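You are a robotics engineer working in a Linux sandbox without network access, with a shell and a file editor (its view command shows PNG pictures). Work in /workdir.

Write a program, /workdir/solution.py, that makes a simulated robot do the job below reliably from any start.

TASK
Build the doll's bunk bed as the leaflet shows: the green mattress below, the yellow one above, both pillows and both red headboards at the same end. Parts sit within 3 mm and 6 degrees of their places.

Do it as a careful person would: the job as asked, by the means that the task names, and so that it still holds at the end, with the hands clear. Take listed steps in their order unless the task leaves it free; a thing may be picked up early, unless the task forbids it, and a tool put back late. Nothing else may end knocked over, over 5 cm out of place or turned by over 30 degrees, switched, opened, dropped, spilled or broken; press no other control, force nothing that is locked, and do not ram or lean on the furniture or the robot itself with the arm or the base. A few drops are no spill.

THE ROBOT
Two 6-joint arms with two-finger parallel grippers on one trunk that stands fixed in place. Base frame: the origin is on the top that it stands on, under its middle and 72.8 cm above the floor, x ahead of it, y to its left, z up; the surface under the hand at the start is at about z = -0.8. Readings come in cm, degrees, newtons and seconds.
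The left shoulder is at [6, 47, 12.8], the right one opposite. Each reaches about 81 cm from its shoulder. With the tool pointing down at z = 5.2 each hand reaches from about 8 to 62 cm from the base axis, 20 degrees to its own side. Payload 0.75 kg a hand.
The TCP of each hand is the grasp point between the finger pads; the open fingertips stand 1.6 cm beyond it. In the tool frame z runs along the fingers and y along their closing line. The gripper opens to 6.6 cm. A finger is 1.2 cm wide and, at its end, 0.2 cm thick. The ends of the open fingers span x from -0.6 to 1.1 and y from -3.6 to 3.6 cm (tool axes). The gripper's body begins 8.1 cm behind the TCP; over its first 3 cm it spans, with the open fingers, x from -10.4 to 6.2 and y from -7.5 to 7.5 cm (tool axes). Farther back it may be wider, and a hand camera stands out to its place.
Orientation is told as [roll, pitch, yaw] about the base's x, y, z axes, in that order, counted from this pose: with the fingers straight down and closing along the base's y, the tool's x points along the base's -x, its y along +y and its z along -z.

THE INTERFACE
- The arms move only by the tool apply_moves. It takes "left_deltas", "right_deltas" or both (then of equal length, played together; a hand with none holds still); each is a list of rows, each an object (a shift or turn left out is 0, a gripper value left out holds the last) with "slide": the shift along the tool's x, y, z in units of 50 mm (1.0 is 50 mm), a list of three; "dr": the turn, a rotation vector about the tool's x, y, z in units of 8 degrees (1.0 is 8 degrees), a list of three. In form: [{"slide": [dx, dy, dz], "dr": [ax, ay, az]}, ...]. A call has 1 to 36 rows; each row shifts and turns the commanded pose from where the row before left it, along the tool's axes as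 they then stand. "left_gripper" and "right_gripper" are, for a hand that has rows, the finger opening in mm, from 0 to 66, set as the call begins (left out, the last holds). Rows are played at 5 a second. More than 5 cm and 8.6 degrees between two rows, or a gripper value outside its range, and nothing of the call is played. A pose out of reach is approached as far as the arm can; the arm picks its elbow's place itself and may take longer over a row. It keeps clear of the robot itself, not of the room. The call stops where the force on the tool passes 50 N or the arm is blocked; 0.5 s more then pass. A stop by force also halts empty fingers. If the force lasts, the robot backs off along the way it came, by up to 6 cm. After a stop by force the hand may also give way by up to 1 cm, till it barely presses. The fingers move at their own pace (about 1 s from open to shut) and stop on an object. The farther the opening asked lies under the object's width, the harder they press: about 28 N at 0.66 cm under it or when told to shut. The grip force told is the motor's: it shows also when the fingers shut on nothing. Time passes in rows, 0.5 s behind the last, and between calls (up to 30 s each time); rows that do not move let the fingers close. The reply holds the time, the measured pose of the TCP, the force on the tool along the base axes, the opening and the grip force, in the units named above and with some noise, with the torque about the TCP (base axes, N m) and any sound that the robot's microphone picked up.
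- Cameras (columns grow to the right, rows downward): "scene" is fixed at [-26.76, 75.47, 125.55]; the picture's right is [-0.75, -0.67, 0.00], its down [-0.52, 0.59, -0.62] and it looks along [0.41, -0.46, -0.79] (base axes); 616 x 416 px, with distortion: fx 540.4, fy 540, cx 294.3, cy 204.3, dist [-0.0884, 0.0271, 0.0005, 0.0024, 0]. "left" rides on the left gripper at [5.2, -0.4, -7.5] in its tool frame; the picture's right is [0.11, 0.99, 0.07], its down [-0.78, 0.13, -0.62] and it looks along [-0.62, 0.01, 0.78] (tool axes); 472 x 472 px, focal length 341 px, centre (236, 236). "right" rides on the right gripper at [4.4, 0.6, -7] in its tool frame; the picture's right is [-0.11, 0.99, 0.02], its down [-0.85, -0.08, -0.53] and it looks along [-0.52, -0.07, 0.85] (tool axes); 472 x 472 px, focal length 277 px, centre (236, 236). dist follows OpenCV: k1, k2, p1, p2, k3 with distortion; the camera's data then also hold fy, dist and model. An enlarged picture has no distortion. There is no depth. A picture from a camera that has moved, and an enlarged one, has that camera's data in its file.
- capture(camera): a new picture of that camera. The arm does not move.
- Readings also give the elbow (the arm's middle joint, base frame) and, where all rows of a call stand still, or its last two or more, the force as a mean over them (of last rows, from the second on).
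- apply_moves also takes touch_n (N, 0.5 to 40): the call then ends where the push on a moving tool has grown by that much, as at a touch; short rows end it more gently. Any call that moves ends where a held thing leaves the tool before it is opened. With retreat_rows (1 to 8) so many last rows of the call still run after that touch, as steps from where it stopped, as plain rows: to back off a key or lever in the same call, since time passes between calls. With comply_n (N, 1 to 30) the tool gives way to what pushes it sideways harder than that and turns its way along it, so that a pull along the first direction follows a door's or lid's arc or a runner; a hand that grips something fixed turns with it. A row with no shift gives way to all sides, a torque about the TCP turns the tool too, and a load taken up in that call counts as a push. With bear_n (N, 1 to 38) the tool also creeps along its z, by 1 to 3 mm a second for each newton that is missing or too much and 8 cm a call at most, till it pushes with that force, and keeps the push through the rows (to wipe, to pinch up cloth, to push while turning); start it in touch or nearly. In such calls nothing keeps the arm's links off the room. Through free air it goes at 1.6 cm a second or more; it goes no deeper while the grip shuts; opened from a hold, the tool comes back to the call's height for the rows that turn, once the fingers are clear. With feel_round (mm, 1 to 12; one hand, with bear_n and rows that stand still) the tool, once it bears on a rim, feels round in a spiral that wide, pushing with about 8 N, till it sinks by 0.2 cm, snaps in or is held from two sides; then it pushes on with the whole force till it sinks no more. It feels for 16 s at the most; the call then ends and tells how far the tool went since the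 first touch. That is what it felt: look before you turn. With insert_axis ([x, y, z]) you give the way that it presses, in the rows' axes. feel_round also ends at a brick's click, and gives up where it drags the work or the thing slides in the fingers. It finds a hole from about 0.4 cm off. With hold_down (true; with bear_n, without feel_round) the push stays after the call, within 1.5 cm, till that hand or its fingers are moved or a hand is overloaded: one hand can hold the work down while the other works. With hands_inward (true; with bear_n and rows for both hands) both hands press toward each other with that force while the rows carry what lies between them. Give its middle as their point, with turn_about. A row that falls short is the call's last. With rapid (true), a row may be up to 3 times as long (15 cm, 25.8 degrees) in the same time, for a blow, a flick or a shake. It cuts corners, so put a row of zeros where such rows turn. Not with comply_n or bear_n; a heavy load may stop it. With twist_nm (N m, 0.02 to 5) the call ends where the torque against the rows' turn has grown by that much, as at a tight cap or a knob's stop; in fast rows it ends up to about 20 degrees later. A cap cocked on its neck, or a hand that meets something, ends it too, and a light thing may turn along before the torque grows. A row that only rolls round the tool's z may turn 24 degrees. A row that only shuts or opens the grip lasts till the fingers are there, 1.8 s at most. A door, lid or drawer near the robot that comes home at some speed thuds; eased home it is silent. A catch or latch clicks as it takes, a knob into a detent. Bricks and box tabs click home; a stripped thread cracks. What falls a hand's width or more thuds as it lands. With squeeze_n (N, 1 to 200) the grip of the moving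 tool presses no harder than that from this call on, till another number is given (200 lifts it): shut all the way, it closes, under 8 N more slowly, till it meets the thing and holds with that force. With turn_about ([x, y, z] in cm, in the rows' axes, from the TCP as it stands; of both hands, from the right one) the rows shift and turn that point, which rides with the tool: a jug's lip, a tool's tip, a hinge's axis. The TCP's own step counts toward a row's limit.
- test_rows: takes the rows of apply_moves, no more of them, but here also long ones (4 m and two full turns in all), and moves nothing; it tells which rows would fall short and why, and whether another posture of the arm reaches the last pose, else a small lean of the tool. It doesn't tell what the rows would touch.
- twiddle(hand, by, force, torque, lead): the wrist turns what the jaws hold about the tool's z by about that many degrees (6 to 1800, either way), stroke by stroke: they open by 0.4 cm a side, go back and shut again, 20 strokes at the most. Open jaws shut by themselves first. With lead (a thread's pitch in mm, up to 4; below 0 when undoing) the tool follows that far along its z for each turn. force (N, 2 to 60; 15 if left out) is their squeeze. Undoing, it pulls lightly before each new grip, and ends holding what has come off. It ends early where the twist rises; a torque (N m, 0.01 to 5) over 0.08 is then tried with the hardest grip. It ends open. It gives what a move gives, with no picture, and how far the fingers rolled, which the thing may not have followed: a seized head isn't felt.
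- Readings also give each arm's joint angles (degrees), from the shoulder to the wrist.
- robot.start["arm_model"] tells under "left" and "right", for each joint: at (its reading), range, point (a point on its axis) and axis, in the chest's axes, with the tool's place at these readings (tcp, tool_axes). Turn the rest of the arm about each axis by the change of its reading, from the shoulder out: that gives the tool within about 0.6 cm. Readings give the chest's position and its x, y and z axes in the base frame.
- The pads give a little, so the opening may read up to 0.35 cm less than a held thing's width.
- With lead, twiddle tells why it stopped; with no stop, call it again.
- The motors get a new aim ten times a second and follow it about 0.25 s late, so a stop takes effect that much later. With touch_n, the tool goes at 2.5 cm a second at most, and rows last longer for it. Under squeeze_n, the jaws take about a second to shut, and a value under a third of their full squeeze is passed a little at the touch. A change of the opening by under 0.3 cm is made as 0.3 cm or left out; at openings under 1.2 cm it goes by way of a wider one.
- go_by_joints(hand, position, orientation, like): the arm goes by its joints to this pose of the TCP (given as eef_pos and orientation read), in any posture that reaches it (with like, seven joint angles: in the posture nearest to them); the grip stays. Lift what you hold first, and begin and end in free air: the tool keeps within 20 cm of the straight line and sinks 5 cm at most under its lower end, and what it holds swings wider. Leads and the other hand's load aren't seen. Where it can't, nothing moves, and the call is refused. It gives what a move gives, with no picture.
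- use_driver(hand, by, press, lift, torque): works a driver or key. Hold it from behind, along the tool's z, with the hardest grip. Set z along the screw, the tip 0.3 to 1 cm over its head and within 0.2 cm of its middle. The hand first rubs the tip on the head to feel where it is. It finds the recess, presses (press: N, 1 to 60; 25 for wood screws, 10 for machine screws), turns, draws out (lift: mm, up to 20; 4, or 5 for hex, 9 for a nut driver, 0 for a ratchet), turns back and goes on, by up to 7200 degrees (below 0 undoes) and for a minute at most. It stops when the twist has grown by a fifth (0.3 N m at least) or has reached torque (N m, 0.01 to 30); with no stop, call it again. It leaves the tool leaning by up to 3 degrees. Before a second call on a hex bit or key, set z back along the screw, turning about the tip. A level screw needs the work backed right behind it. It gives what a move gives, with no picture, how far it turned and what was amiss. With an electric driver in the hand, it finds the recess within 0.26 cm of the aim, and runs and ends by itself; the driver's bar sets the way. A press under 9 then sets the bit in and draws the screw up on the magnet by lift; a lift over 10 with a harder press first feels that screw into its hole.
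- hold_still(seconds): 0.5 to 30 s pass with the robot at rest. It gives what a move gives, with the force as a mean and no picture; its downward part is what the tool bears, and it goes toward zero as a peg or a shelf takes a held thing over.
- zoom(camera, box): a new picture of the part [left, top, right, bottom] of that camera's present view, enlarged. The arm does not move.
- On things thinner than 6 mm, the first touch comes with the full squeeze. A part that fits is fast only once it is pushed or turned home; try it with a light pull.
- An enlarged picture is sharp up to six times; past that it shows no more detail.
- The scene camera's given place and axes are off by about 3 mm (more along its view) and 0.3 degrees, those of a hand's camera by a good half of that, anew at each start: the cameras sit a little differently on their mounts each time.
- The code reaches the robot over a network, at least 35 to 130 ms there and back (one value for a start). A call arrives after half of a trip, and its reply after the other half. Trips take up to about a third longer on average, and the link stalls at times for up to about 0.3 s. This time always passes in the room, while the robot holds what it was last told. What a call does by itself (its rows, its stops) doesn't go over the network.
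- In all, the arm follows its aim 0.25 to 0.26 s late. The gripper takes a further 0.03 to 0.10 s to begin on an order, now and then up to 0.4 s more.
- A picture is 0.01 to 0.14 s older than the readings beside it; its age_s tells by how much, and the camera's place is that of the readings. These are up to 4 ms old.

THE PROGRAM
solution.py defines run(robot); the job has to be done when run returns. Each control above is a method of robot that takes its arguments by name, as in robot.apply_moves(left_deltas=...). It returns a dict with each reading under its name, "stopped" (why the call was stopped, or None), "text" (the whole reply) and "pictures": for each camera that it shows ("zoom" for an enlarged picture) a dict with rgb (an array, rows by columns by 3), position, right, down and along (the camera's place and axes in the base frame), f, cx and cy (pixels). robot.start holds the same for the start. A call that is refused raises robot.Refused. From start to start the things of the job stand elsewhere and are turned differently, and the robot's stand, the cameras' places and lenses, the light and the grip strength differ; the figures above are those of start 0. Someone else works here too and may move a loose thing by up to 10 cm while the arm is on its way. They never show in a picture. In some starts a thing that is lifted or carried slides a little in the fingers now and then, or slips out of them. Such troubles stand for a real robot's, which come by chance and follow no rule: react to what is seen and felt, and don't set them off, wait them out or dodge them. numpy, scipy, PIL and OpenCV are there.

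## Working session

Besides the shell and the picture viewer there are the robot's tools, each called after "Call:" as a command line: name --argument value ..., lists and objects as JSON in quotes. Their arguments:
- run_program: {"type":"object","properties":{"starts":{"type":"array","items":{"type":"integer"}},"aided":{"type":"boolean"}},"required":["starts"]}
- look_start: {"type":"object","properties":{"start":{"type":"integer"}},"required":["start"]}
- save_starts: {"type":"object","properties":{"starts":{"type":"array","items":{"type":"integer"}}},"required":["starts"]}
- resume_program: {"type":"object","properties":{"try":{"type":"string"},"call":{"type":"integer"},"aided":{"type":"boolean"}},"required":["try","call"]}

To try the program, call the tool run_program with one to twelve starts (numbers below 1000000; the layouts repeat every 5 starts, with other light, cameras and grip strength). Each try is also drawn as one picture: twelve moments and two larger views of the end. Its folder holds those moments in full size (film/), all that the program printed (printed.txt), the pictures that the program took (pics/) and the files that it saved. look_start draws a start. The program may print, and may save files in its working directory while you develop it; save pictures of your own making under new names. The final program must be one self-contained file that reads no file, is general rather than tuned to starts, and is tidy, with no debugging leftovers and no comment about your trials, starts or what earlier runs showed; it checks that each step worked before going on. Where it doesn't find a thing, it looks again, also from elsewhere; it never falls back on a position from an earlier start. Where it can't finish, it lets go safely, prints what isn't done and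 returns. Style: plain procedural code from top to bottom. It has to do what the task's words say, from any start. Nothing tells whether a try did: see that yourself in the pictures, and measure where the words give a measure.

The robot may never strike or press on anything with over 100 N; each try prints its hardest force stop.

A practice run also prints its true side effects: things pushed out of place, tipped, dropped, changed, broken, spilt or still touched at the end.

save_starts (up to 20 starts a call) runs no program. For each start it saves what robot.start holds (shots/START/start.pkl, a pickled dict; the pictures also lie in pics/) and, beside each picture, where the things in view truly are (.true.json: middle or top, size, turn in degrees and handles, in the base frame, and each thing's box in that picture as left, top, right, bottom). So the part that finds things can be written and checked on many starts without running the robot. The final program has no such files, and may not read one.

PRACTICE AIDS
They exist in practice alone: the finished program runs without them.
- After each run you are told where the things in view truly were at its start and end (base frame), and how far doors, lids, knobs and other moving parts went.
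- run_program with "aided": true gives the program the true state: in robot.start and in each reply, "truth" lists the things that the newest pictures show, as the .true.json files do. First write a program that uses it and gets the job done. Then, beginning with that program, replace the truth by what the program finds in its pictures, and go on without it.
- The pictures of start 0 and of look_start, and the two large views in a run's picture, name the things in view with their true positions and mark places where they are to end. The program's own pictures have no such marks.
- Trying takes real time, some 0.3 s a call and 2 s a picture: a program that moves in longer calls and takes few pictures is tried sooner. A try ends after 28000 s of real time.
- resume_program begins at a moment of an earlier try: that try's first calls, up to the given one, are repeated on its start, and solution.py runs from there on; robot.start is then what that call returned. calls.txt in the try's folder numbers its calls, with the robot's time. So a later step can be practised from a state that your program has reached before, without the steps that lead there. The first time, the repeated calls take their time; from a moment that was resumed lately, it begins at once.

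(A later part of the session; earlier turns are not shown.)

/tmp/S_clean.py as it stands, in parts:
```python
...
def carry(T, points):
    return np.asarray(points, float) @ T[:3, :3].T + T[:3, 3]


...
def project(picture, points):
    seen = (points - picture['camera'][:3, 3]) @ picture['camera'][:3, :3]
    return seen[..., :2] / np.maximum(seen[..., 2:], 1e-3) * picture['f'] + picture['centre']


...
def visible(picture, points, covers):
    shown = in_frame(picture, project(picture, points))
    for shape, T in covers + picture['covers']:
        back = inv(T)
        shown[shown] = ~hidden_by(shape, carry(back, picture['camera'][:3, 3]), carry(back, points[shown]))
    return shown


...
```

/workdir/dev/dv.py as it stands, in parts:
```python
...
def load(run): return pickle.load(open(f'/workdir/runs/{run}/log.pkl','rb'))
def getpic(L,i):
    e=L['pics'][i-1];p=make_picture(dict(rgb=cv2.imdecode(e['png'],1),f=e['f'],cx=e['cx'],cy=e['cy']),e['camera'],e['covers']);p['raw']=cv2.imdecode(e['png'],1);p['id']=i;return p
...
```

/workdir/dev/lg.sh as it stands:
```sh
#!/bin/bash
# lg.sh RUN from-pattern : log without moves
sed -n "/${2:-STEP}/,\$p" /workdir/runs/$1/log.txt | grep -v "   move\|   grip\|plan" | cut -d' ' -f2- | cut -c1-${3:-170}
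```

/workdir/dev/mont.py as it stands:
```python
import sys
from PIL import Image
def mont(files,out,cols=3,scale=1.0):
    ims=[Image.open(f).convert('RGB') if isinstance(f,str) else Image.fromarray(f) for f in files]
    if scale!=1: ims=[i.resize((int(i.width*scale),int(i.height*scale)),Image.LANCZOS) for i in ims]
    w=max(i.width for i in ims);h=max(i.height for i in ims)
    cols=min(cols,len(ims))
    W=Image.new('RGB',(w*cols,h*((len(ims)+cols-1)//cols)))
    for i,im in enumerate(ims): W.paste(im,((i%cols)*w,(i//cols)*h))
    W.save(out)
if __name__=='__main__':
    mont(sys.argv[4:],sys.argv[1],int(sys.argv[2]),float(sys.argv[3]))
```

View /workdir/pics/m.png

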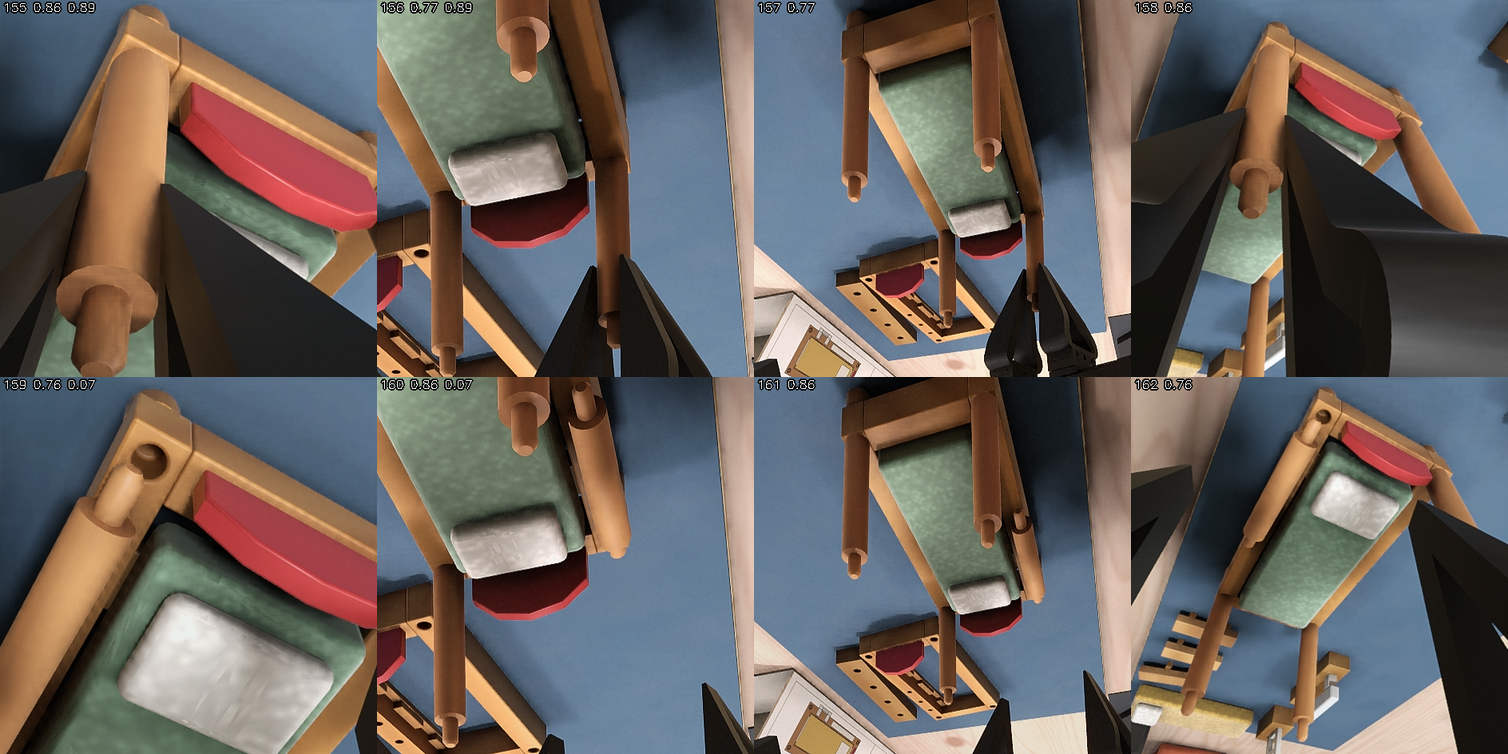

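```bash
cd /workdir && grep -n -A62 "call 316" runs/024_start6/log.txt | cut -c1-200; python3 dev/dv.py 024_start6 4 -0.8 193 194 195 196 197 198 199 200
```

```text
235:[630/74] STEP ('slat', 'upper frame', (5, 0, -1.2)) call 316
236-[630/74] plan slat (1.13, 'right', 'lean', -5) [63 -85 130 -12 43 79]
237-[630/74] plan slat (1.11, 'right', 'lean', -5) [68 -77 120 -12 47 83]
238-[630/74] plan slat (3.82, 'right', 'lean', -20) [79 -71 113 -30 49 106]
239-[635/74]     move l [20.9 -0.4 27.8] [16.3 20.7 27.8] miss [-0.07 -0.11 0.1] [0 -0.2 0] F [0.1, -4.1, 3.6] t 496.6
240-[639/74]     move r [19.1 -21.4 27.6] [19.1 -21.4 5.7] miss [0.14 0.01 -0.18] [-0.6 -0.1 -0.2] F [0.8, 1.5, 4.7] t 502.9
241-[640/74]   look True #175:0.91 [0.12 -0.05 0.34 -1.12 0.46 -0.06]
242-[641/74]     move r [19.2 -21.6 5] miss [-0.1 -0.01 0] [-0.3 0.2 0.4] F [2.4, 7.6, -1.3] t 504.4
243-[643/74]     move r [19.4 -21.6 2.5] miss [-0.16 -0.05 0.09] [-0.4 0.1 0.2] F [-0.1, 1.5, 4.2] t 506.6
244-[645/74]     grip 0 1.62 24.0
245-[648/74]     move r [19.3 -21.7 6.1] miss [-0.13 -0.1 -0.09] [-0.4 0.3 0.2] F [0.2, 0.1, -6.5] t 511.1
246-[648/74] PICK slat True 1.62
247-[649/75]   bed True #176:0.88 [-0.02 -0.1 0 0 -0.01 0.08]
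248-[655/75]     move r [19.2 -21.8 16.5] [24.8 3.5 16.5] miss [0 0.02 0.11] [0.3 0 0.2] F [-5.0, -16.5, -5.4] t 517.4
249-[659/75]   meas True 1.62 #177:0.71,0.87 n1:0.86 d [0 -0.2 0 -0.8 0.2 0.3] off [-0.15 0.01 4.23 0.12 -1.05 -0.04] reg [0.04 0 0.03]
250-[661/75]     move r [24.8 3.7 16.5] [24.8 3.7 14.7] miss [0.04 0.03 -0.06] [0 0.2 -0.2] F [4.9, 18.7, 3.9] t 520.5
251-[665/76]   meas True 1.62 #181:0.71,0.87 n1:0.86 d [0 0 0 -0.6 0.4 0] off [0.05 -0.03 2.25 0.64 -0.56 -0.14] reg [0.03 -0.01 -0.01]
252-[668/76]     move r [24.8 3.7 16.1] [24.8 3.7 14.3] miss [-0.03 0.01 0.34] [0 0 0.2] F [4.5, 16.0, 4.1] t 524.1
253-[671/76]     move r [24.8 3.7 16.1] [24.8 3.7 14.3] miss [-0.03 0.08 -0.22] [-0.1 0.1 0] F [5.5, 16.4, 3.0] t 526.7
254-[674/76]     move r [24.8 3.7 16.1] [24.8 3.7 14.3] miss [0.02 -0.08 -0.09] [-0.1 -0.1 -0.1] F [4.8, 17.2, 3.2] t 529.5
255-[677/76]     move r [24.8 3.7 16.1] [24.8 3.7 14.3] miss [0 -0.05 -0.14] [0 0 -0.2] F [6.1, 18.2, 3.5] t 532.1
256-[684/76]   ease False draws 4 [0.05 0 1.75] [0.09 0 1.13] [0.12 -0.03 0.41] [0.12 -0.03 0.41]
257-[687/76]     move r [24.8 3.6 14.3] miss [0.04 -0.08 -0.15] [-0.1 -0.1 0] F [-3.7, -15.4, -4.8] t 537.4
258-[690/76]     move r [24.8 3.7 16.5] [24.8 3.7 14.7] miss [-0.1 0 -0.08] [0 0 0.1] F [4.2, 18.6, 3.9] t 540.2
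259-[694/77]   meas True 1.62 #185:0.70,0.88 n1:0.75 d [0 0 0 0.3 0.2 0.2] off [0.01 0.12 2.25 0.27 0.35 -0.03] reg [0.02 -0.01 -0.06]
260-[697/77]     move r [24.8 3.7 16.1] [24.8 3.7 14.3] miss [-0.01 0.05 0.06] [0.1 0 0] F [6.2, 17.8, 3.6] t 543.8
261-[700/77]     move r [24.8 3.7 16.1] [24.8 3.7 14.3] miss [0 0.02 -0.05] [0.1 0.2 0.1] F [4.9, 17.6, 3.1] t 546.3
262-[703/77]   ease False draws 2 [-0.02 -0.01 1.85] [-0.04 0.01 1.35] [-0.05 0.02 1.3]
263-[705/77]     move r [24.8 3.7 15.2] miss [0.01 -0.07 -0.03] [0 -0.1 0.1] F [-4.4, -15.5, -5.3] t 550.5
264-[707/77]     move r [24.8 3.7 16.5] [24.8 3.7 14.7] miss [0.06 -0.03 -0.07] [-0.2 -0.1 -0.3] F [5.5, 18.6, 4.0] t 553.0
265-[711/77]   meas True 1.62 #189:0.78,0.88 n1:0.88 d [0 0 0 0.2 0.2 -0.1] off [0.01 -0.05 2.22 0.15 0.39 -0.12] reg [0 -0.03 -0.04]
266-[714/77]     move r [24.8 3.7 16.2] [24.8 3.7 14.3] miss [-0.01 0.02 -0.05] [0 -0.1 0] F [5.7, 18.2, 3.7] t 556.5
267-[721/77]     move r [24.8 3.7 12.2] miss [0.01 0.04 0.21] [-0.1 0 0] F [4.3, 13.5, 3.4] t 560.5
268-[721/77]   ease True draws 2 [-0.02 -0.02 1.85] [0 -0.04 0.99] [0.02 -0.04 0.04]
269-[725/78]   meas True 1.62 #193:0.79,0.87 n1:0.92 d [-0.1 0 0.1 0 0.6 -0.1] off [0 -0.08 -0.05 0.56 -0.02 0.25] reg [0.03 -0.02 -0.04]
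270-[729/78]     grip 2.44 2.43 0.0
271-[732/78]     move r [24.5 3.8 15.6] miss [-0.01 0.03 0.09] [0.1 -0.2 0.3] F [-4.5, -15.9, -4.6] t 565.4
272-[735/78]     grip 6.6 6.56 0.0
273-[746/85]   bed True #199:0.44 #200:0.28,0.22,0.34,0.26,0.31 [0.39 -0.12 0.01 0.01 0 -0.14]
274-[759/85] SEAT slat False #197:0.43,0.38,0.44,0.21,0.85 [0.46 0.04 0.02 0.92 0.82 0.04]
275-[759/85] STEP ('slat', 'upper frame', (5, 0, -1.2)) call 373
276-[759/85] plan slat (2.34, 'right', 'lean', -5) [63 -85 130 -12 43 79]
277-[759/85] plan slat (2.84, 'left', 'lean', 0) [-66 -55 66 1 80 -56]
278-[759/86] plan slat (3.78, 'right', 'lean', -5) [70 -70 110 -10 50 83]
279-[766/86]     move r [22.5 -1.8 27.6] [15.8 -22.2 27.6] miss [-0.05 0.12 -0.01] [0 0.3 0] F [-0.3, 5.5, 4.1] t 581.9
280-[771/86]     move l [25.3 4.5 27.9] [25.3 4.5 15.9] miss [-0.02 0 0.13] [-0.1 -0.2 0.2] F [0.6, -1.6, 3.4] t 588.2
281-[772/86]   look False #202:0.66,0.62,0.51,0.51,0.63 [0.6 -0.52 2.05 -26.14 -4.72 -1.68]
282-[772/86] PICK slat False 6.56
283-[772/86] STEP ('slat', 'upper frame', (5, 0, -1.2)) call 376
284-[772/86] plan slat (2.49, 'right', 'lean', -5) [63 -85 130 -12 43 79]
285-[773/86] plan slat (1.14, 'left', 'lean', -5) [-58 -49 55 -18 94 -47]
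286-[773/86] plan slat (3.93, 'right', 'lean', -5) [70 -70 110 -10 50 83]
287-[775/86]     move l [25.3 4.6 17.5] [26.5 4.2 17.5] miss [-0.03 0.02 0.11] [0 0 -0.1] F [-6.5, 8.3, -3.8] t 591.3
288-[776/87]   look True #203:0.63,0.53,0.46,0.48,0.50 [-0.04 0.61 0.04 -1.84 -5.43 -0.61]
289-[777/87]     move l [26.9 4.5 16.2] miss [0.04 -0.01 -0.01] [0.2 0.1 0.2] F [6.4, -9.5, 2.0] t 593.3
290-[781/87]     move l [25.8 4.1 14] miss [-0.08 -0.02 0.3] [-0.3 0 0.3] F [5.8, -8.0, 1.3] t 595.5
291-[784/87]     move l [26.9 4.5 16.2] miss [0.11 -0.03 0.02] [-0.2 0 -0.2] F [-5.6, 7.0, -2.5] t 597.0
292-[788/87]     move l [25.8 4.1 14] miss [0 -0.03 0.4] [-0.4 0 0.2] F [5.2, -7.4, 1.7] t 599.2
293-[790/87]     move l [26.9 4.5 16.2] miss [0.04 0.01 0.02] [-0.1 0.1 0.1] F [-5.8, 6.9, -2.6] t 600.9
294-[793/87]     move l [25.8 4.1 14] miss [0.15 -0.08 0.04] [-0.1 -0.3 0] F [1.3, -0.6, 4.0] t 603.0
295-[796/87]     grip 0 0.0 18.8
296-[798/87]     grip 3.34 3.29 0.1
297-[801/87]     move l [27.4 4.5 17] miss [0.04 -0.07 -0.02] [0 0 -0.2] F [-6.3, 7.7, -3.0] t 609.4
```

View /workdir/pics/m.png

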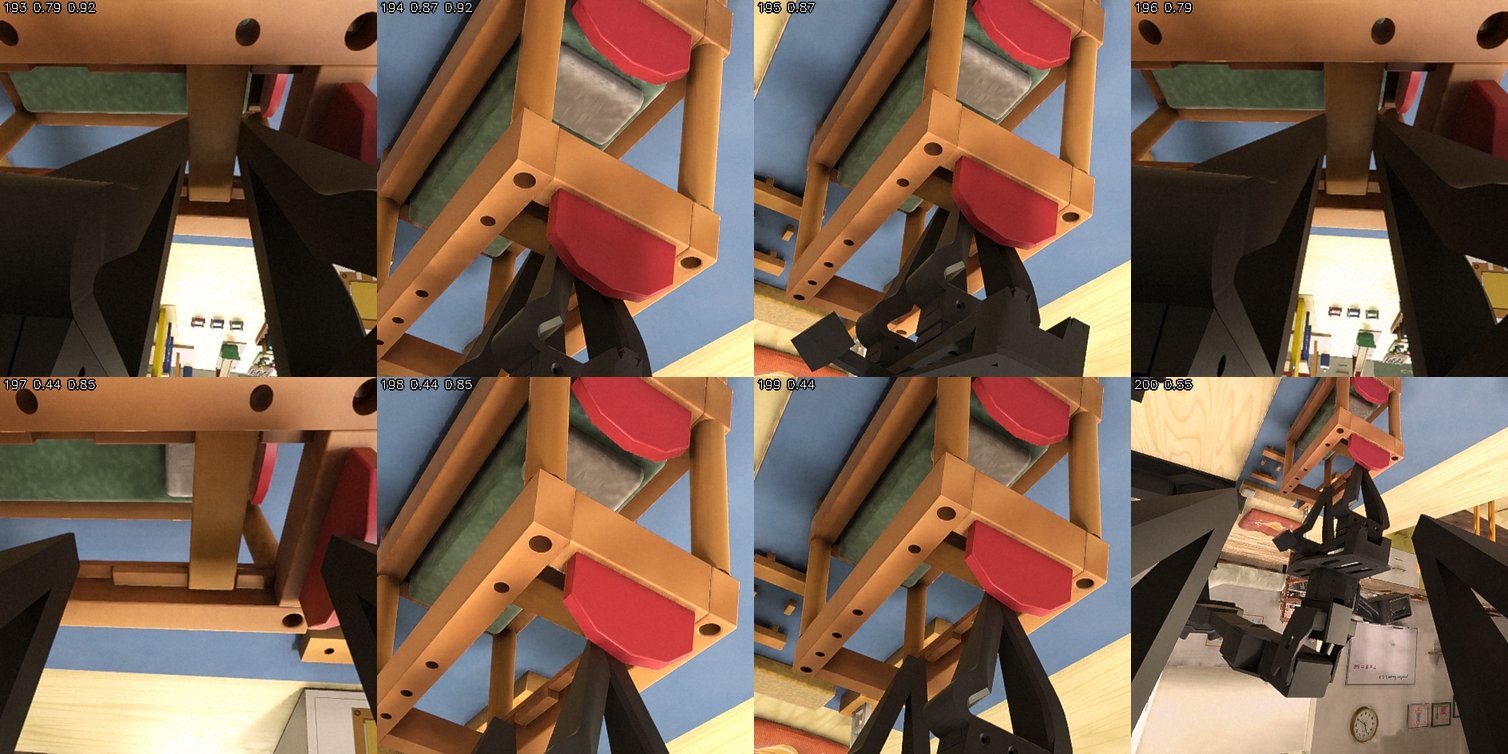

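```bash
cd /workdir && grep "spot" runs/024_start7/log.txt | cut -c1-200 | head -20; cat dev/tfind.py; python3 - <<'E'
import sys; sys.path.insert(0,'/workdir/dev')
from dv import *
L=load('024_start7')
print([p['id'] for p in L['pics'] if p['f']<420][:60])
E
```

```text
[149/22] spot ladder #22:0.37,0.40,0.36,0.35,0.29 -> [35.2 -30.5 12.7 1.7 1.9 89.5]
[152/24] spot guard rail #23:0.10,0.09,0.10,0.06,0.08 -> [35 -18.3 1.9 -1.4 -0.6 89.8]
[161/27] spot slat #24:0.87,0.87,0.87,0.87,0.87 #25:0.95,0.95,0.95,0.95,0.95 #26:0.67,0.67,0.67,0.67,0.67 #27:0.12,0.19,0.11,0.15,0.12 #28:0.14,0.23,0.16,0.16,0.13 #29:0.38,0.38,0.38,0.38,0.38 -> [21.
[171/30] spot slat #31:0.12,0.10,0.16,0.16,0.14 #32:0.48,0.48,0.48,0.35,0.48 #33:0.10,0.27,0.10,0.26,0.10 #34:0.51,0.51,0.51,0.36,0.51 ->
[183/32] spot green mattress #36:0.42,0.30,0.44,0.44,0.37 -> [21.2 24.6 0.3 -0.5 -0.7 89.1]
[190/36] spot upper frame #37:0.41,0.41,0.50,0.40,0.41 -> [33.3 25 2.5 0.2 0.1 -99.1]
[200/39] spot post #39:0.81,0.81,0.81,0.81,0.81 #40:0.80,0.80,0.71,0.80,0.80 #41:0.22,0.26,0.23,0.87,0.89 #42:0.76,0.24,0.21,0.78,0.86 -> [41.9 22.3 5.5 0 -0.1 0] [41.8 18.3 5.4 0 -0.1 0.3] [41.9 26.2
[207/42] spot slat #43:0.19,0.13,0.16,0.29,0.30 #44:0.10,0.11,0.10,0.12,0.12 ->
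[219/44] spot slat #46:0.53,0.53,0.53,0.53,0.53 #47:0.11,0.09,0.21,0.14,0.12 -> [21.3 -14.6 1.1 -0.6 0.4 89.1]
from dv import *
import glob
def cases(run):
    L=load(run);st=sorted(glob.glob(f'/workdir/runs/{run}/state*.pkl'),key=lambda s:int(s.split('state')[1][:-4]))
    jobs=[pickle.load(open(s,'rb'))[1] for s in st];job=jobs[0];job['shapes']=make_shapes(job['size'])
    tr={}
    for j in jobs[::-1]:
        for k in KINDS:
            t=[t['pose'] for t in j['things'] if t['kind']==k and not t['seated']]
            if len(t)>=max(1,len(tr.get(k,[]))): tr[k]=t
    fs=[a['f'] for a in job['arms'].values()];pics=[]
    for e in L['pics'][18:]:
        if any(f['about'] is not None for f in e['fits']): break
        if min(abs(e['f']-f) for f in fs)<1 and e['camera'][2,3]>27 and not any(f['spread'][2]==3 for f in e['fits']): pics.append(getpic(L,e['id']))
    return job,tr,pics
def err(job,k,T,U):
    s=job['shapes'][k]['spots'][::7]
    return min(norm(carry(T@m,s)-carry(U,s),axis=1).mean() for m in KINDS[k]['same'])
if __name__=='__main__':
  for run in sys.argv[2:]:
    job,tr,pics=cases(run)
    for k in sys.argv[1].split(','):
        sh=job['shapes'][k]
        for p in pics:
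            for U in tr.get(k,[]):
                v=visible(p,carry(U,sh['spots']),[]).mean()
                if v<.7: continue
                t=time.time();C=candidates(sh,stances(job,k,[]),p,U[:3,3]+(2,1,0),15);t1=time.time()-t
                R=[fit(sh,g,[p],(1,1,.1,1,1,10),.6,covers_for(job,{'kind':k,'pose':g})) for _,g in C]
                print(run[4:],k[:4],p['id'],'%.1fs'%t1,' '.join(('*' if err(job,k,T,U)<.6 else '')+'%d/%d'%(100*c[0],100*s) for c,(T,s) in list(zip(C,R))[:9]))
[1, 11, 21, 30, 35, 38, 45, 48, 49, 50, 53, 57, 61, 64, 96, 100, 110, 114, 118, 122, 140, 143, 147, 151, 154, 164, 165, 168, 169, 172, 173, 176, 177, 180, 181, 184, 188, 194, 195, 198, 199, 202, 203, 206, 212, 213, 216, 217, 220, 224, 225, 226, 227, 228, 229, 230, 231, 232, 233, 234]
```

```bash
cd /workdir && python3 dev/dv.py 024_start7 3 -1 21 30 35 38 45 48
```

```text
(no output)
```

View /workdir/pics/m.png

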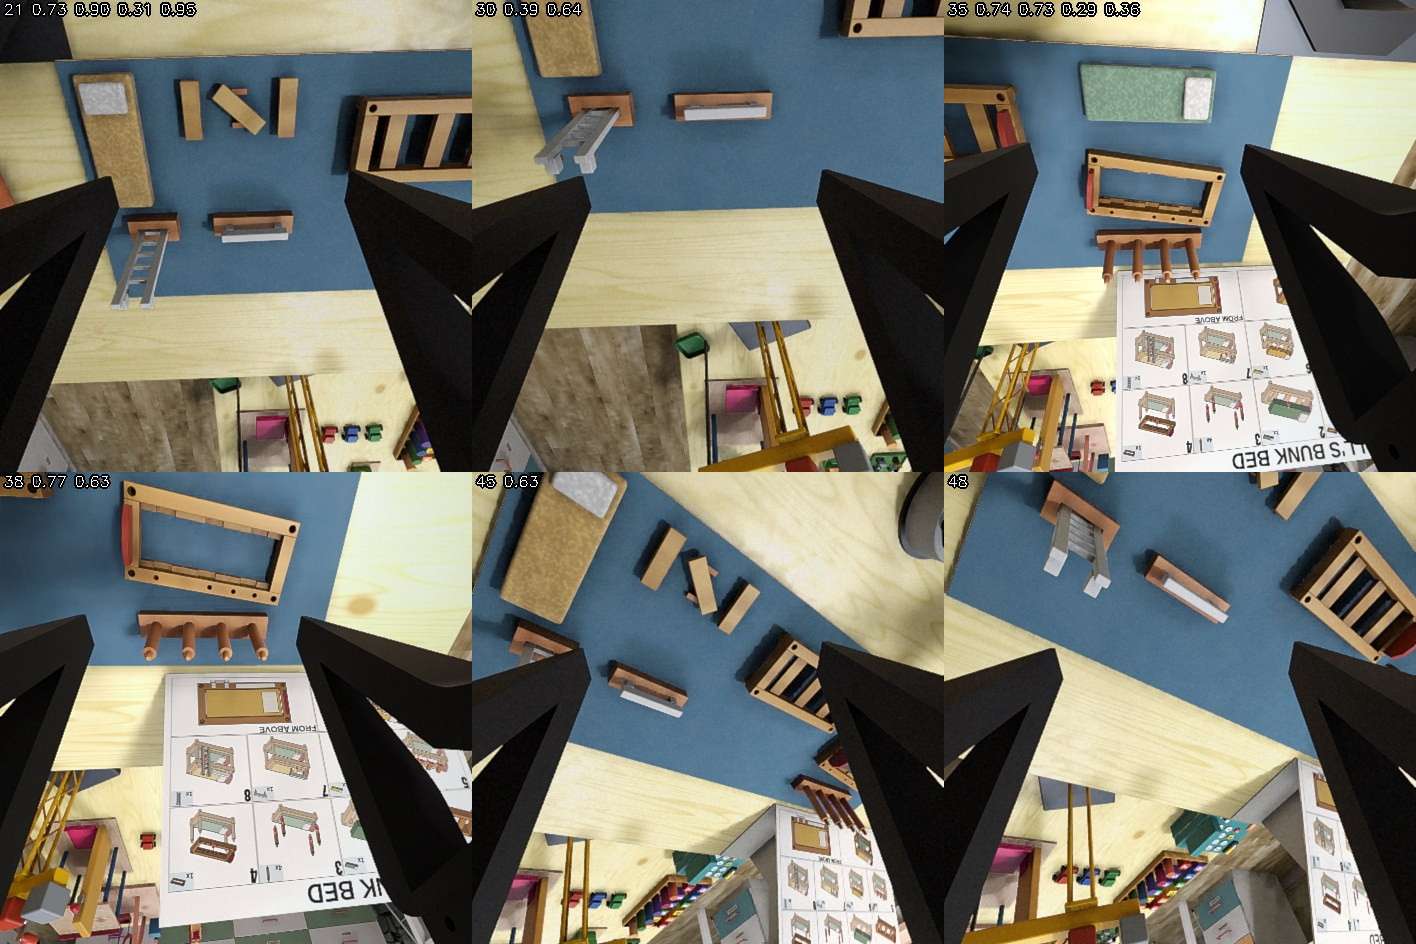

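```bash
cd /workdir/dev && cat > a.py <<'E'
from dv import *
L=load('024_start7')
for i,(u,v) in((21,(115,150)),(45,(80,90)),(30,(95,40))):
    p=getpic(L,i);r,g,b=np.log(p['rgb'][v-8:v+8,u-8:u+8].reshape(-1,3)+6).T
    print(i,'redness',np.percentile(r-g,[5,50,95]),'warmth',np.percentile(r-b,[5,50,95]),'greenness',np.percentile(g-(r+b)/2,[5,50,95]))
E
python3 a.py; cat col2.py; ls /workdir/shots | head -50
```

```text
21 redness [0.17 0.18 0.19] warmth [0.59 0.61 0.63] greenness [0.11 0.12 0.13]
45 redness [0.17 0.18 0.19] warmth [0.6  0.62 0.63] greenness [0.12 0.13 0.14]
30 redness [0.16 0.17 0.19] warmth [0.57 0.59 0.63] greenness [0.12 0.12 0.13]
from dv import *
for run in sys.argv[1:]:
    L=load(run);D={}
    for e in L['pics']:
        fs=[f for f in e['fits'] if (f['about'] is not None and f['score']>.4 and f['reach']==.35) or f['score']>.78]
        if not fs: continue
        p=getpic(L,e['id']);f=max(fs,key=lambda f:f['score']+('white'==f['shape']['colours'][0]));p['camera']=f['camera']
        side=int(np.argmin([norm((c[1]-e['camera'])[:3,3]) for c in e['covers']]))
        sh=f['shape'];spots=carry(f['T'],sh['spots']);m=visible(p,spots,[(sh,f['T'])]+f['covers']);u,v=project(p,spots[m]).round().astype(int).T
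        for c,rgb in zip(sh['colours'][m],p['rgb'][v,u]): D.setdefault((c,side),[]).append(rgb)
    for k in sorted(D):
        r,g,b=np.log(np.array(D[k])+6).T;pc=lambda x:np.percentile(x,[10,50,90])
        print(run[4:],k[0][:3],k[1],len(r),'warm',pc(r-b),'redn',pc(r-g),'grn',pc(g-(r+b)/2),'lum',pc(g).round(1),'match %.2f'%colour_match(k[0],np.array(D[k])).mean())
0
1
10
11
12
13
14
15
16
17
18
19
2
20
21
22
23
24
25
26
27
28
29
3
30
31
32
33
34
35
36
37
38
39
4
5
6
7
8
9
```

```bash
cd /workdir && ls shots/7 shots/7/pics; python3 -c "
import json
for t in json.load(open('shots/7/pics/000_right.true.json'))[:30] if isinstance(json.load(open('shots/7/pics/000_right.true.json')),list) else [json.load(open('shots/7/pics/000_right.true.json'))]: print(str(t)[:1500])"
```

```text
shots/7:
pics
start.pkl

shots/7/pics:
000_left.json
000_left.png
000_left.true.json
000_right.json
000_right.png
000_right.true.json
000_scene.json
000_scene.png
000_scene.true.json
{'time_s': 0.0, 'things': [{'name': 'bed post', 'centre': [41.7, 30.2, 5.5], 'size': [1.4, 1.3, 9.4], 'yaw': -162.0, 'tilt': 0, 'foot_top_z': [0.8, 10.2]}, {'name': 'bed post', 'centre': [41.7, 26.3, 5.5], 'size': [1.4, 1.3, 9.4], 'yaw': 8.0, 'tilt': 0, 'foot_top_z': [0.8, 10.2]}, {'name': 'bed post', 'centre': [41.7, 22.4, 5.5], 'size': [1.4, 1.3, 9.4], 'yaw': 38.0, 'tilt': 0, 'foot_top_z': [0.8, 10.2]}, {'name': 'bed post', 'centre': [41.7, 18.5, 5.5], 'size': [1.4, 1.3, 9.4], 'yaw': -100.0, 'tilt': 0, 'foot_top_z': [0.8, 10.2]}, {'name': 'upper bunk frame', 'centre': [33.2, 25.0, 2.8], 'size': [17.5, 8.6, 4.7], 'yaw': 82.0, 'tilt': 0, 'foot_top_z': [0.4, 5.1]}, {'name': 'bed slat', 'centre': [21.5, -14.9, 1.5], 'size': [1.8, 5.8, 0.8], 'yaw': 90.0, 'tilt': 0, 'foot_top_z': [1.1, 1.9]}, {'name': 'bed slat', 'centre':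 [21.5, -19.8, 1.5], 'size': [1.8, 5.8, 0.8], 'yaw': 139.0, 'tilt': 0, 'foot_top_z': [1.1, 1.9]}, {'name': 'bed slat', 'centre': [21.5, -24.7, 1.5], 'size': [1.8, 5.8, 0.8], 'yaw': -90.0, 'tilt': 0, 'foot_top_z': [1.1, 1.9]}, {'name': 'green mattress', 'centre': [21.1, 24.4, 1.7], 'size': [14.3, 5.6, 2.6], 'yaw': -90.0, 'tilt': 0, 'foot_top_z': [0.4, 3.1]}, {'name': 'yellow mattress', 'centre': [24.9, -33.0, 1.7], 'size': [14.3, 5.6, 2.6], 'yaw': 0.0, 'tilt': 0, 'foot_top_z': [0.4, 3.1], 'box': [9, 0, 108, 106]}, {'name': 'guard rail', 'centre': [35.3, -18.3, 2.8], 'size': [7.9, 1.0, 3.9], 'yaw': 91.0, 'tilt': 0, 'foot_top_z': [0.8, 4.7], 'box': [189, 121, 276, 
```

```bash
cd /workdir/dev && cat > col3.py <<'E'
from dv import *
import json
from PIL import Image
D={}
for s in range(40):
  for cam in('left','right','scene'):
    im=np.array(Image.open(f'../shots/{s}/pics/000_{cam}.png').convert('RGB')).astype(float)
    for t in json.load(open(f'../shots/{s}/pics/000_{cam}.true.json'))['things']:
        if 'mattress' in t['name'] and 'box' in t:
            l,tp,r,b=t['box']
            if min(l,tp)<=0 or r>=im.shape[1]-1 or b>=im.shape[0]-1: continue
            u,v=(l+r)//2,(tp+b)//2
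            R,G,B=np.median(np.log(im[v-2:v+3,u-2:u+3].reshape(-1,3)+6),0)
            if G>3.9: D.setdefault(t['name'],[]).append((s,cam[0],R-G,R-B,G-(R+B)/2,G))
for k,v in D.items():
    A=np.array([x[2:] for x in v]);print(k,len(A))
    for j,n in enumerate(['redness','warmth','greenness','lum']): print(' ',n,np.sort(A[:,j])[:8],np.sort(A[:,j])[-8:])
ys=[]
for s in range(40):
    T=json.load(open(f'../shots/{s}/pics/000_scene.true.json'))['things']
    print(s,[round(t['yaw']) for t in T if t['name']=='bed slat'],end='; ')
E
python3 col3.py
```

```text
green mattress 27
  redness [-0.3  -0.25 -0.24 -0.23 -0.22 -0.22 -0.21 -0.19] [-0.12 -0.11 -0.1  -0.1  -0.09 -0.08 -0.04 -0.03]
  warmth [-0.15 -0.1  -0.09 -0.07 -0.07 -0.06 -0.06 -0.05] [0.06 0.06 0.06 0.07 0.1  0.1  0.13 0.13]
  greenness [0.   0.05 0.11 0.11 0.11 0.12 0.12 0.13] [0.2  0.2  0.21 0.21 0.22 0.22 0.22 0.25]
  lum [4.52 4.61 4.61 4.62 4.68 4.75 4.8  4.8 ] [5.09 5.09 5.1  5.14 5.18 5.18 5.27 5.53]
yellow mattress 41
  redness [0.04 0.06 0.07 0.07 0.1  0.1  0.11 0.11] [0.22 0.23 0.23 0.23 0.23 0.23 0.24 0.26]
  warmth [0.44 0.47 0.47 0.54 0.54 0.56 0.59 0.6 ] [0.86 0.9  0.9  0.95 1.01 1.02 1.14 1.3 ]
  greenness [0.08 0.09 0.09 0.1  0.12 0.12 0.12 0.15] [0.26 0.28 0.28 0.28 0.29 0.32 0.33 0.51]
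  lum [4.66 4.8  4.82 4.83 4.85 4.88 4.88 4.88] [5.16 5.16 5.16 5.17 5.18 5.24 5.32 5.36]
0 [90, -55, -85]; 1 [-95, 85, 85]; 2 [90, 139, -90]; 3 [87, -93, -82]; 4 [89, -87, -91]; 5 [90, -55, -85]; 6 [-95, 85, 85]; 7 [90, 139, -90]; 8 [87, -93, -82]; 9 [89, -87, -91]; 10 [90, -55, -85]; 11 [-95, 85, 85]; 12 [90, 139, -90]; 13 [87, -93, -82]; 14 [89, -87, -91]; 15 [90, -55, -85]; 16 [-95, 85, 85]; 17 [90, 139, -90]; 18 [87, -93, -82]; 19 [89, -87, -91]; 20 [90, -55, -85]; 21 [-95, 85, 85]; 22 [90, 139, -90]; 23 [87, -93, -82]; 24 [89, -86, -91]; 25 [90, -55, -85]; 26 [-95, 85, 85]; 27 [90, 139, -90]; 28 [87, -93, -82]; 29 [89, -87, -91]; 30 [90, -55, -85]; 31 [-95, 85, 85]; 32 [90, 139, -90]; 33 [87, -93, -82]; 34 [89, -87, -91]; 35 [90, -55, -85]; 36 [-95, 85, 85]; 37 [90, 139, -90]; 38 [87, -93, -82]; 39 [89, -86, -91]; 
```

```bash
cd /workdir/dev && cat > col4.py <<'E'
from dv import *
import glob
for run in sorted(glob.glob('../runs/02[34]_*'))+['../runs/016_start1']:
    run=run.split('/')[-1]
    try: L=load(run)
    except Exception as e: continue
    D={};F={0:[],1:[]}
    for e in L['pics'][:400:2]:
        side=int(np.argmin([norm((c[1]-e['camera'])[:3,3]) for c in e['covers']]))
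        if e['f']<400 and e['id']<60:
            p=getpic(L,e['id']);m=(p['rgb'].max(2)<60)&(p['rgb'].min(2)>12);m[:236]=False
            F[side].append(np.log(p['rgb'][m].mean(0)))
        fs=[f for f in e['fits'] if f['score']>.75]
        if not fs: continue
        p=getpic(L,e['id'])
        for f in {id(f['shape']):f for f in fs}.values():
          p['camera']=f['camera']
          sh=f['shape'];spots=carry(f['T'],sh['spots']);m=visible(p,spots,[(sh,f['T'])]+f['covers']);u,v=project(p,spots[m]).round().astype(int).T
          for c,rgb in zip(sh['colours'][m],p['rgb'][v,u]): D.setdefault((c,side),[]).append(rgb)
    for side in(0,1):
        r,g,b=np.mean(F[side],0);print(run[9:].rjust(2),side,'fing %5.2f %5.2f'%(r-g,r-b),end=' | ')
        for c in('white','green','yellow','wood','red'):
            if (c,side) in D:
                r,g,b=np.log(np.array(D[c,side])+6).T;print(c[:3],'%5.2f %5.2f'%(np.median(r-g),np.median(r-b)),end=' | ')
            else: print(' '*15,end=' | ')
        print()
E
python3 col4.py 2>&1 | grep -v Warn
```

```text
 0 0 fing  0.10  0.29 | whi  0.07  0.15 | gre -0.14  0.02 |                 | woo  0.29  0.79 | red  0.91  1.25 | 
 0 1 fing  0.12  0.25 | whi  0.08  0.18 | gre -0.12  0.02 |                 | woo  0.29  0.72 | red  0.55  0.99 | 
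 3 0 fing  0.06  0.29 | whi -0.00  0.00 | gre -0.17 -0.01 |                 | woo  0.32  0.74 | red  0.85  0.78 | 
 3 1 fing  0.15  0.35 | whi  0.06  0.15 | gre -0.12  0.07 |                 | woo  0.33  0.68 | red  0.85  1.10 | 
 4 0 fing  0.11  0.32 | whi  0.07  0.10 | gre -0.15  0.02 | yel  0.18  0.74 | woo  0.51  0.99 | red  1.42  1.08 | 
 4 1 fing  0.08  0.33 | whi  0.10  0.22 | gre -0.11  0.16 | yel  0.22  1.01 | woo  0.48  0.89 | red  0.82  0.80 | 
 6 0 fing  0.22  0.46 | whi  0.08  0.17 | gre -0.12  0.13 |                 | woo  0.43  0.98 | red  1.15  1.14 | 
 6 1 fing  0.18  0.50 | whi  0.10  0.26 | gre -0.09  0.15 |                 | woo  0.38  0.83 | red  0.91  1.31 | 
10 0 fing -0.01  0.17 | whi  0.00  0.08 | gre -0.26 -0.07 |                 | woo  0.22  0.81 | red  0.86  1.40 | 
10 1 fing  0.09  0.28 | whi  0.03  0.17 | gre -0.19 -0.01 | yel  0.13  0.89 | woo  0.23  0.76 | red  0.45  0.83 | 
 3 0 fing  0.06  0.29 | whi -0.00  0.00 | gre -0.17  0.00 |                 | woo  0.32  0.74 | red  0.84  0.77 | 
 3 1 fing  0.16  0.35 | whi  0.06  0.15 |                 | yel  0.21  0.80 | woo  0.34  0.70 | red  0.74  0.87 | 
 6 0 fing  0.18  0.42 | whi  0.11  0.30 | gre -0.09  0.19 | yel  0.26  0.77 | woo  0.42  0.97 | red  1.15  1.14 | 
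 6 1 fing  0.19  0.51 | whi  0.07  0.16 | gre -0.08  0.22 | yel  0.26  0.96 | woo  0.36  0.77 | red  0.79  1.12 | 
 7 0 fing  0.08  0.21 | whi  0.04 -0.02 | gre -0.18 -0.08 |                 | woo  0.35  0.89 | red  0.90  1.00 | 
 7 1 fing  0.07  0.13 | whi  0.07  0.04 |                 |                 | woo  0.34  0.76 | red  0.58  0.84 | 
 8 0 fing  0.05  0.30 | whi -0.02  0.04 | gre -0.23 -0.00 |                 | woo  0.30  0.78 | red  0.97  1.04 | 
 8 1 fing  0.06  0.28 | whi  0.03  0.19 |                 | yel  0.16  0.98 | woo  0.26  0.68 | red  0.60  0.81 | 
 9 0 fing -0.02  0.10 | whi  0.02  0.09 | gre -0.19 -0.03 |                 | woo  0.40  0.83 | red  1.24  1.04 | 
 9 1 fing  0.13  0.33 | whi  0.04  0.08 | gre -0.15 -0.01 | yel  0.19  0.98 | woo  0.39  0.73 | red  0.74  0.94 | 
 1 0 fing  0.00  0.20 | whi  0.05  0.11 | gre -0.15  0.05 |                 | woo  0.36  0.82 | red  0.83  0.79 | 
 1 1 fing  0.11  0.27 | whi  0.06  0.14 |                 | yel  0.14  0.69 | woo  0.34  0.73 | red  0.72  1.12 | 
```

```bash
cd /workdir && grep "plan guard\|plan ladder" runs/024_start*/log.txt | cut -c1-120 | grep -v None; dev/lg.sh 024_start10 "call 433" 200 | head -48
```

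```text
runs/024_start10/log.txt:[909/106] plan guard rail (0.29, 'right', 'lean', -5) [44 -56 84 5 60 -54]
runs/024_start10/log.txt:[1440/134] plan ladder (1.38, 'right', 'lean', -5) [31 -72 87 1 73 24]
runs/024_start10/log.txt:[3225/225] plan ladder (1.37, 'right', 'lean', -5) [31 -72 87 1 73 24]
runs/024_start6/log.txt:[1315/174] plan guard rail (0.23, 'right', 'lean', -5) [45 -68 102 -1 53 -37]
runs/024_start6/log.txt:[1383/179] plan ladder (1.35, 'right', 'lean', -5) [27 -83 100 0 81 -144]
runs/024_start8/log.txt:[1062/135] plan guard rail (0.25, 'right', 'lean', -5) [48 -68 100 0 53 -45]
runs/024_start8/log.txt:[1125/140] plan ladder (1.44, 'right', 'lean', -5) [35 -88 105 -5 71 34]
runs/024_start9/log.txt:[1143/121] plan guard rail (0.55, 'right', 'lean', -10) [41 -63 95 14 53 -52]
runs/024_start9/log.txt:[1419/143] plan ladder (1.35, 'right', 'lean', -5) [30 -79 96 4 74 33]
runs/024_start9/log.txt:[1534/164] plan ladder (1.69, 'right', 'lean', -5) [72 -54 59 -2 85 76]
STEP ('guard rail', 'upper frame', (2.6, 3.7, 0)) call 433
  look True #235:0.94 [-0.07 -0.1 0.14 -2.03 -0.22 0.31]
PICK guard rail True 0.82
  meas True 0.82 #237:0.83,0.87 n47:0.71 d [0.1 -0.1 0.3 -0.2 -0.9 0.1] off [0.05 -0.02 3.4 0.14 -1.05 0.15] reg [-0.26 0.06 0.06]
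  meas True 0.82 #241:0.72,0.84 n1:0.74 d [0 0 0 -0.2 1.5 0.2] off [-0.12 -0.1 1.82 0.16 1.53 -0.26] reg [-0.1 0.08 0.08]
  ease False draws 2 [0.02 0.02 1.43] [0.01 0.03 0.97] [0.03 0.03 0.97]
  meas True 0.82 #245:0.59,0.83 n1:0.77 d [-0.2 0.1 -0.1 0.5 -0.8 -0.4] off [0.29 -0.04 1.94 -0.61 -0.92 0.53] reg [-0.28 0.03 0.04]
  ease False draws 2 [0.03 0.03 1.4] [0.01 0.01 0.99] [0.02 0 0.99]
  meas True 0.82 #249:0.56,0.83 n1:0.75 d [-0.1 0 0 0.1 0.5 0.2] off [0.03 -0.04 1.84 -0.18 0.48 -0.18] reg [-0.08 0.05 0.03]
  ease False draws 1 [0.01 0.02 1.36] [0.04 0.01 1.02] [0.04 0.01 1.01]
  meas True 0.82 #253:0.58,0.84 n1:0.79 d [0 0 0 0.5 0.6 0.1] off [-0.01 0 1.82 -0.37 0.38 0] reg [-0.03 0.05 0.05]
  ease False draws 1 [0.03 0.02 1.37] [-0.02 0.05 1.01] [-0.02 0.05 1.01]
  meas True 0.82 #257:0.62,0.83 n1:0.77 d [0.1 0 0 1.1 0.8 0.1] off [-0.05 -0.07 1.77 -1.06 0.73 -0.05] reg [0.06 0.05 0.05]
  ease False draws 2 [0 -0.01 1.49] [0 0.07 1.02] [0 0.07 1.02]
  meas True 0.82 #261:0.65,0.85 n47:0.76 d [0.2 0 0.1 1.4 -0.7 0.2] off [-0.1 -0.14 1.68 -1.52 -0.71 -0.52] reg [0.21 0.07 0.07]
  ease False draws 1 [0.04 0.02 1.37] [0.01 0.02 0.82] [0.02 0.01 0.82]
  meas True 0.82 #265:0.85,0.83 n47:0.78 d [-0.3 0 -0.2 -0.2 1.5 -0.3] off [0.22 0.02 1.97 0.4 1.37 0.59] reg [0.21 0.03 0.04]
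  ease False draws 1 [0 0.01 1.37] [-0.01 -0.01 1.07] [-0.01 -0.01 1.07]
  meas True 0.82 #269:0.84,0.84 n1:0.71 d [0.2 0 0.1 0.7 -1.2 0.2] off [-0.06 -0.06 1.75 -0.58 -1.48 -0.36] reg [0.17 0.06 0.05]
  ease False draws 4 [-0.03 0.01 1.37] [-0.05 -0.02 0.86] [-0.01 -0.03 0.86]
  meas True 0.82 #273:0.85,0.84 n1:0.72 d [0 0 0 0.1 0.2 0] off [0 -0.01 1.87 -0.15 -0.11 -0.16] reg [0.17 0.03 0.04]
  ease False draws 3 [0.05 -0.02 1.38] [0.06 -0.01 0.87] [0.06 -0.01 0.87]
  meas True 0.82 #277:0.90,0.83 n1:0.72 d [-0.1 0 0 -0.4 0.6 0] off [0.22 0.01 1.85 0.36 0.45 0.16] reg [0.32 0.04 0.03]
  ease False draws 4 [0.03 0.02 1.39] [0.01 0.02 0.95] [0.01 0.02 0.95]
  meas True 0.82 #281:0.85,0.85 n1:0.76 d [-0.1 0 0 -0.3 1.5 -0.1] off [0.09 0.05 1.87 0.2 1.5 0.52] reg [0.32 0.03 0.04]
  ease False draws 3 [0.01 0.04 1.38] [-0.03 0.06 1.03] [-0.03 0.06 1.03]
  meas True 0.82 #285:0.86,0.83 n1:0.75 d [0 0 0 -0.5 -0.8 -0.1] off [0.13 0.04 1.85 0.67 -0.8 0.22] reg [0.32 0.02 0.05]
  ease False draws 2 [0.02 0.02 1.42] [-0.03 0.02 0.97] [0 0.01 0.97]
  meas True 0.82 #289:0.80,0.83 n1:0.74 d [0 0 0 0.4 1.1 0.2] off [0 -0.07 1.9 -0.44 1.06 -0.12] reg [0.32 0.04 0.05]
  ease False draws 5 [-0.03 -0.03 1.39] [-0.03 -0.06 1.03] [-0.03 -0.06 1.03]
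  meas True 0.82 #293:0.83,0.83 n1:0.75 d [0 0 0 -0.2 -0.6 -0.1] off [0.17 0.02 1.9 0.33 -0.89 0.06] reg [0.36 0.04 0.03]
  ease False draws 6 [0.05 0.05 1.31] [0 0.06 0.98] [0.01 0.04 0.98]
  meas True 0.82 #297:0.86,0.82 n1:0.76 d [0 0 0 0 0.4 -0.1] off [-0.02 -0.02 1.82 -0.11 0.15 -0.36] reg [0.36 0.04 0.04]
  ease False draws 1 [0.02 0 1.46] [-0.02 -0.02 0.94] [-0.01 -0.03 0.94]
  meas True 0.82 #301:0.83,0.83 n1:0.74 d [0 0 0 -0.5 0 0.1] off [-0.04 0.01 1.82 0.57 -0.09 0.24] reg [0.36 0.04 0.03]
  ease False draws 1 [-0.02 -0.02 1.42] [-0.02 -0.03 0.96] [-0.02 -0.03 0.96]
  meas True 0.82 #305:0.78,0.84 n1:0.77 d [0 0 0 0.1 0.1 0] off [0.03 -0.05 1.91 -0.18 -0.11 -0.16] reg [0.36 0.05 0.03]
  ease False draws 2 [-0.01 0.02 1.37] [-0.03 -0.02 0.95] [0.01 -0.05 0.96]
  meas True 0.82 #309:0.86,0.84 n1:0.72 d [0 0 0 0 0.5 0] off [-0.04 0.04 1.83 -0.02 0.32 0.17] reg [0.36 0.03 0.02]
  ease False draws 7 [0.04 0.02 1.29] [0.03 -0.02 1.01] [0.03 -0.02 1.01]
  meas True 0.82 #313:0.84,0.85 n47:0.74 d [0 0 0.1 0.3 -1 -0.1] off [0.06 -0.01 1.66 -0.16 -0.83 -0.01] reg [0.36 0.06 0.02]
  ease False draws 4 [0.05 0.02 1.39] [0.1 -0.01 0.96] [0.1 -0.01 0.96]
  meas True 0.82 #317:0.84,0.84 n1:0.79 d [0 0 0 0.1 0.5 -0.1] off [-0.04 -0.02 1.98 -0.17 0.52 -0.11] reg [0.36 0.03 0.03]
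  ease False draws 2 [-0.04 0.01 1.41] [0.06 0.01 0.95] [0.05 0.01 0.94]
  meas True 0.82 #321:0.81,0.83 n1:0.77 d [-0.1 0 0 -0.7 0.3 0] off [0.16 -0.03 1.87 0.89 0.28 0.01] reg [0.28 0.04 0.04]
  ease True draws 3 [-0.01 0.02 1.32] [-0.07 -0.01 0.47]
  meas True 0.82 #325:0.49,0.84 n47:0.79 d [0.1 0 0 -0.4 1.2 0.4] off [-0.22 -0.12 -0.11 0.33 0.92 0.06] reg [0.3 0.07 0.06]
SEAT guard rail True #329:0.54,0.53,0.41,0.83,0.83 [-0.19 -0.07 -0.15 -0.51 0.84 -0.26]
```

```bash
cd /workdir && python3 dev/dv.py 024_start10 4 0.85 297 298 299 300 241 242 243 244
```

```text
(no output)
```

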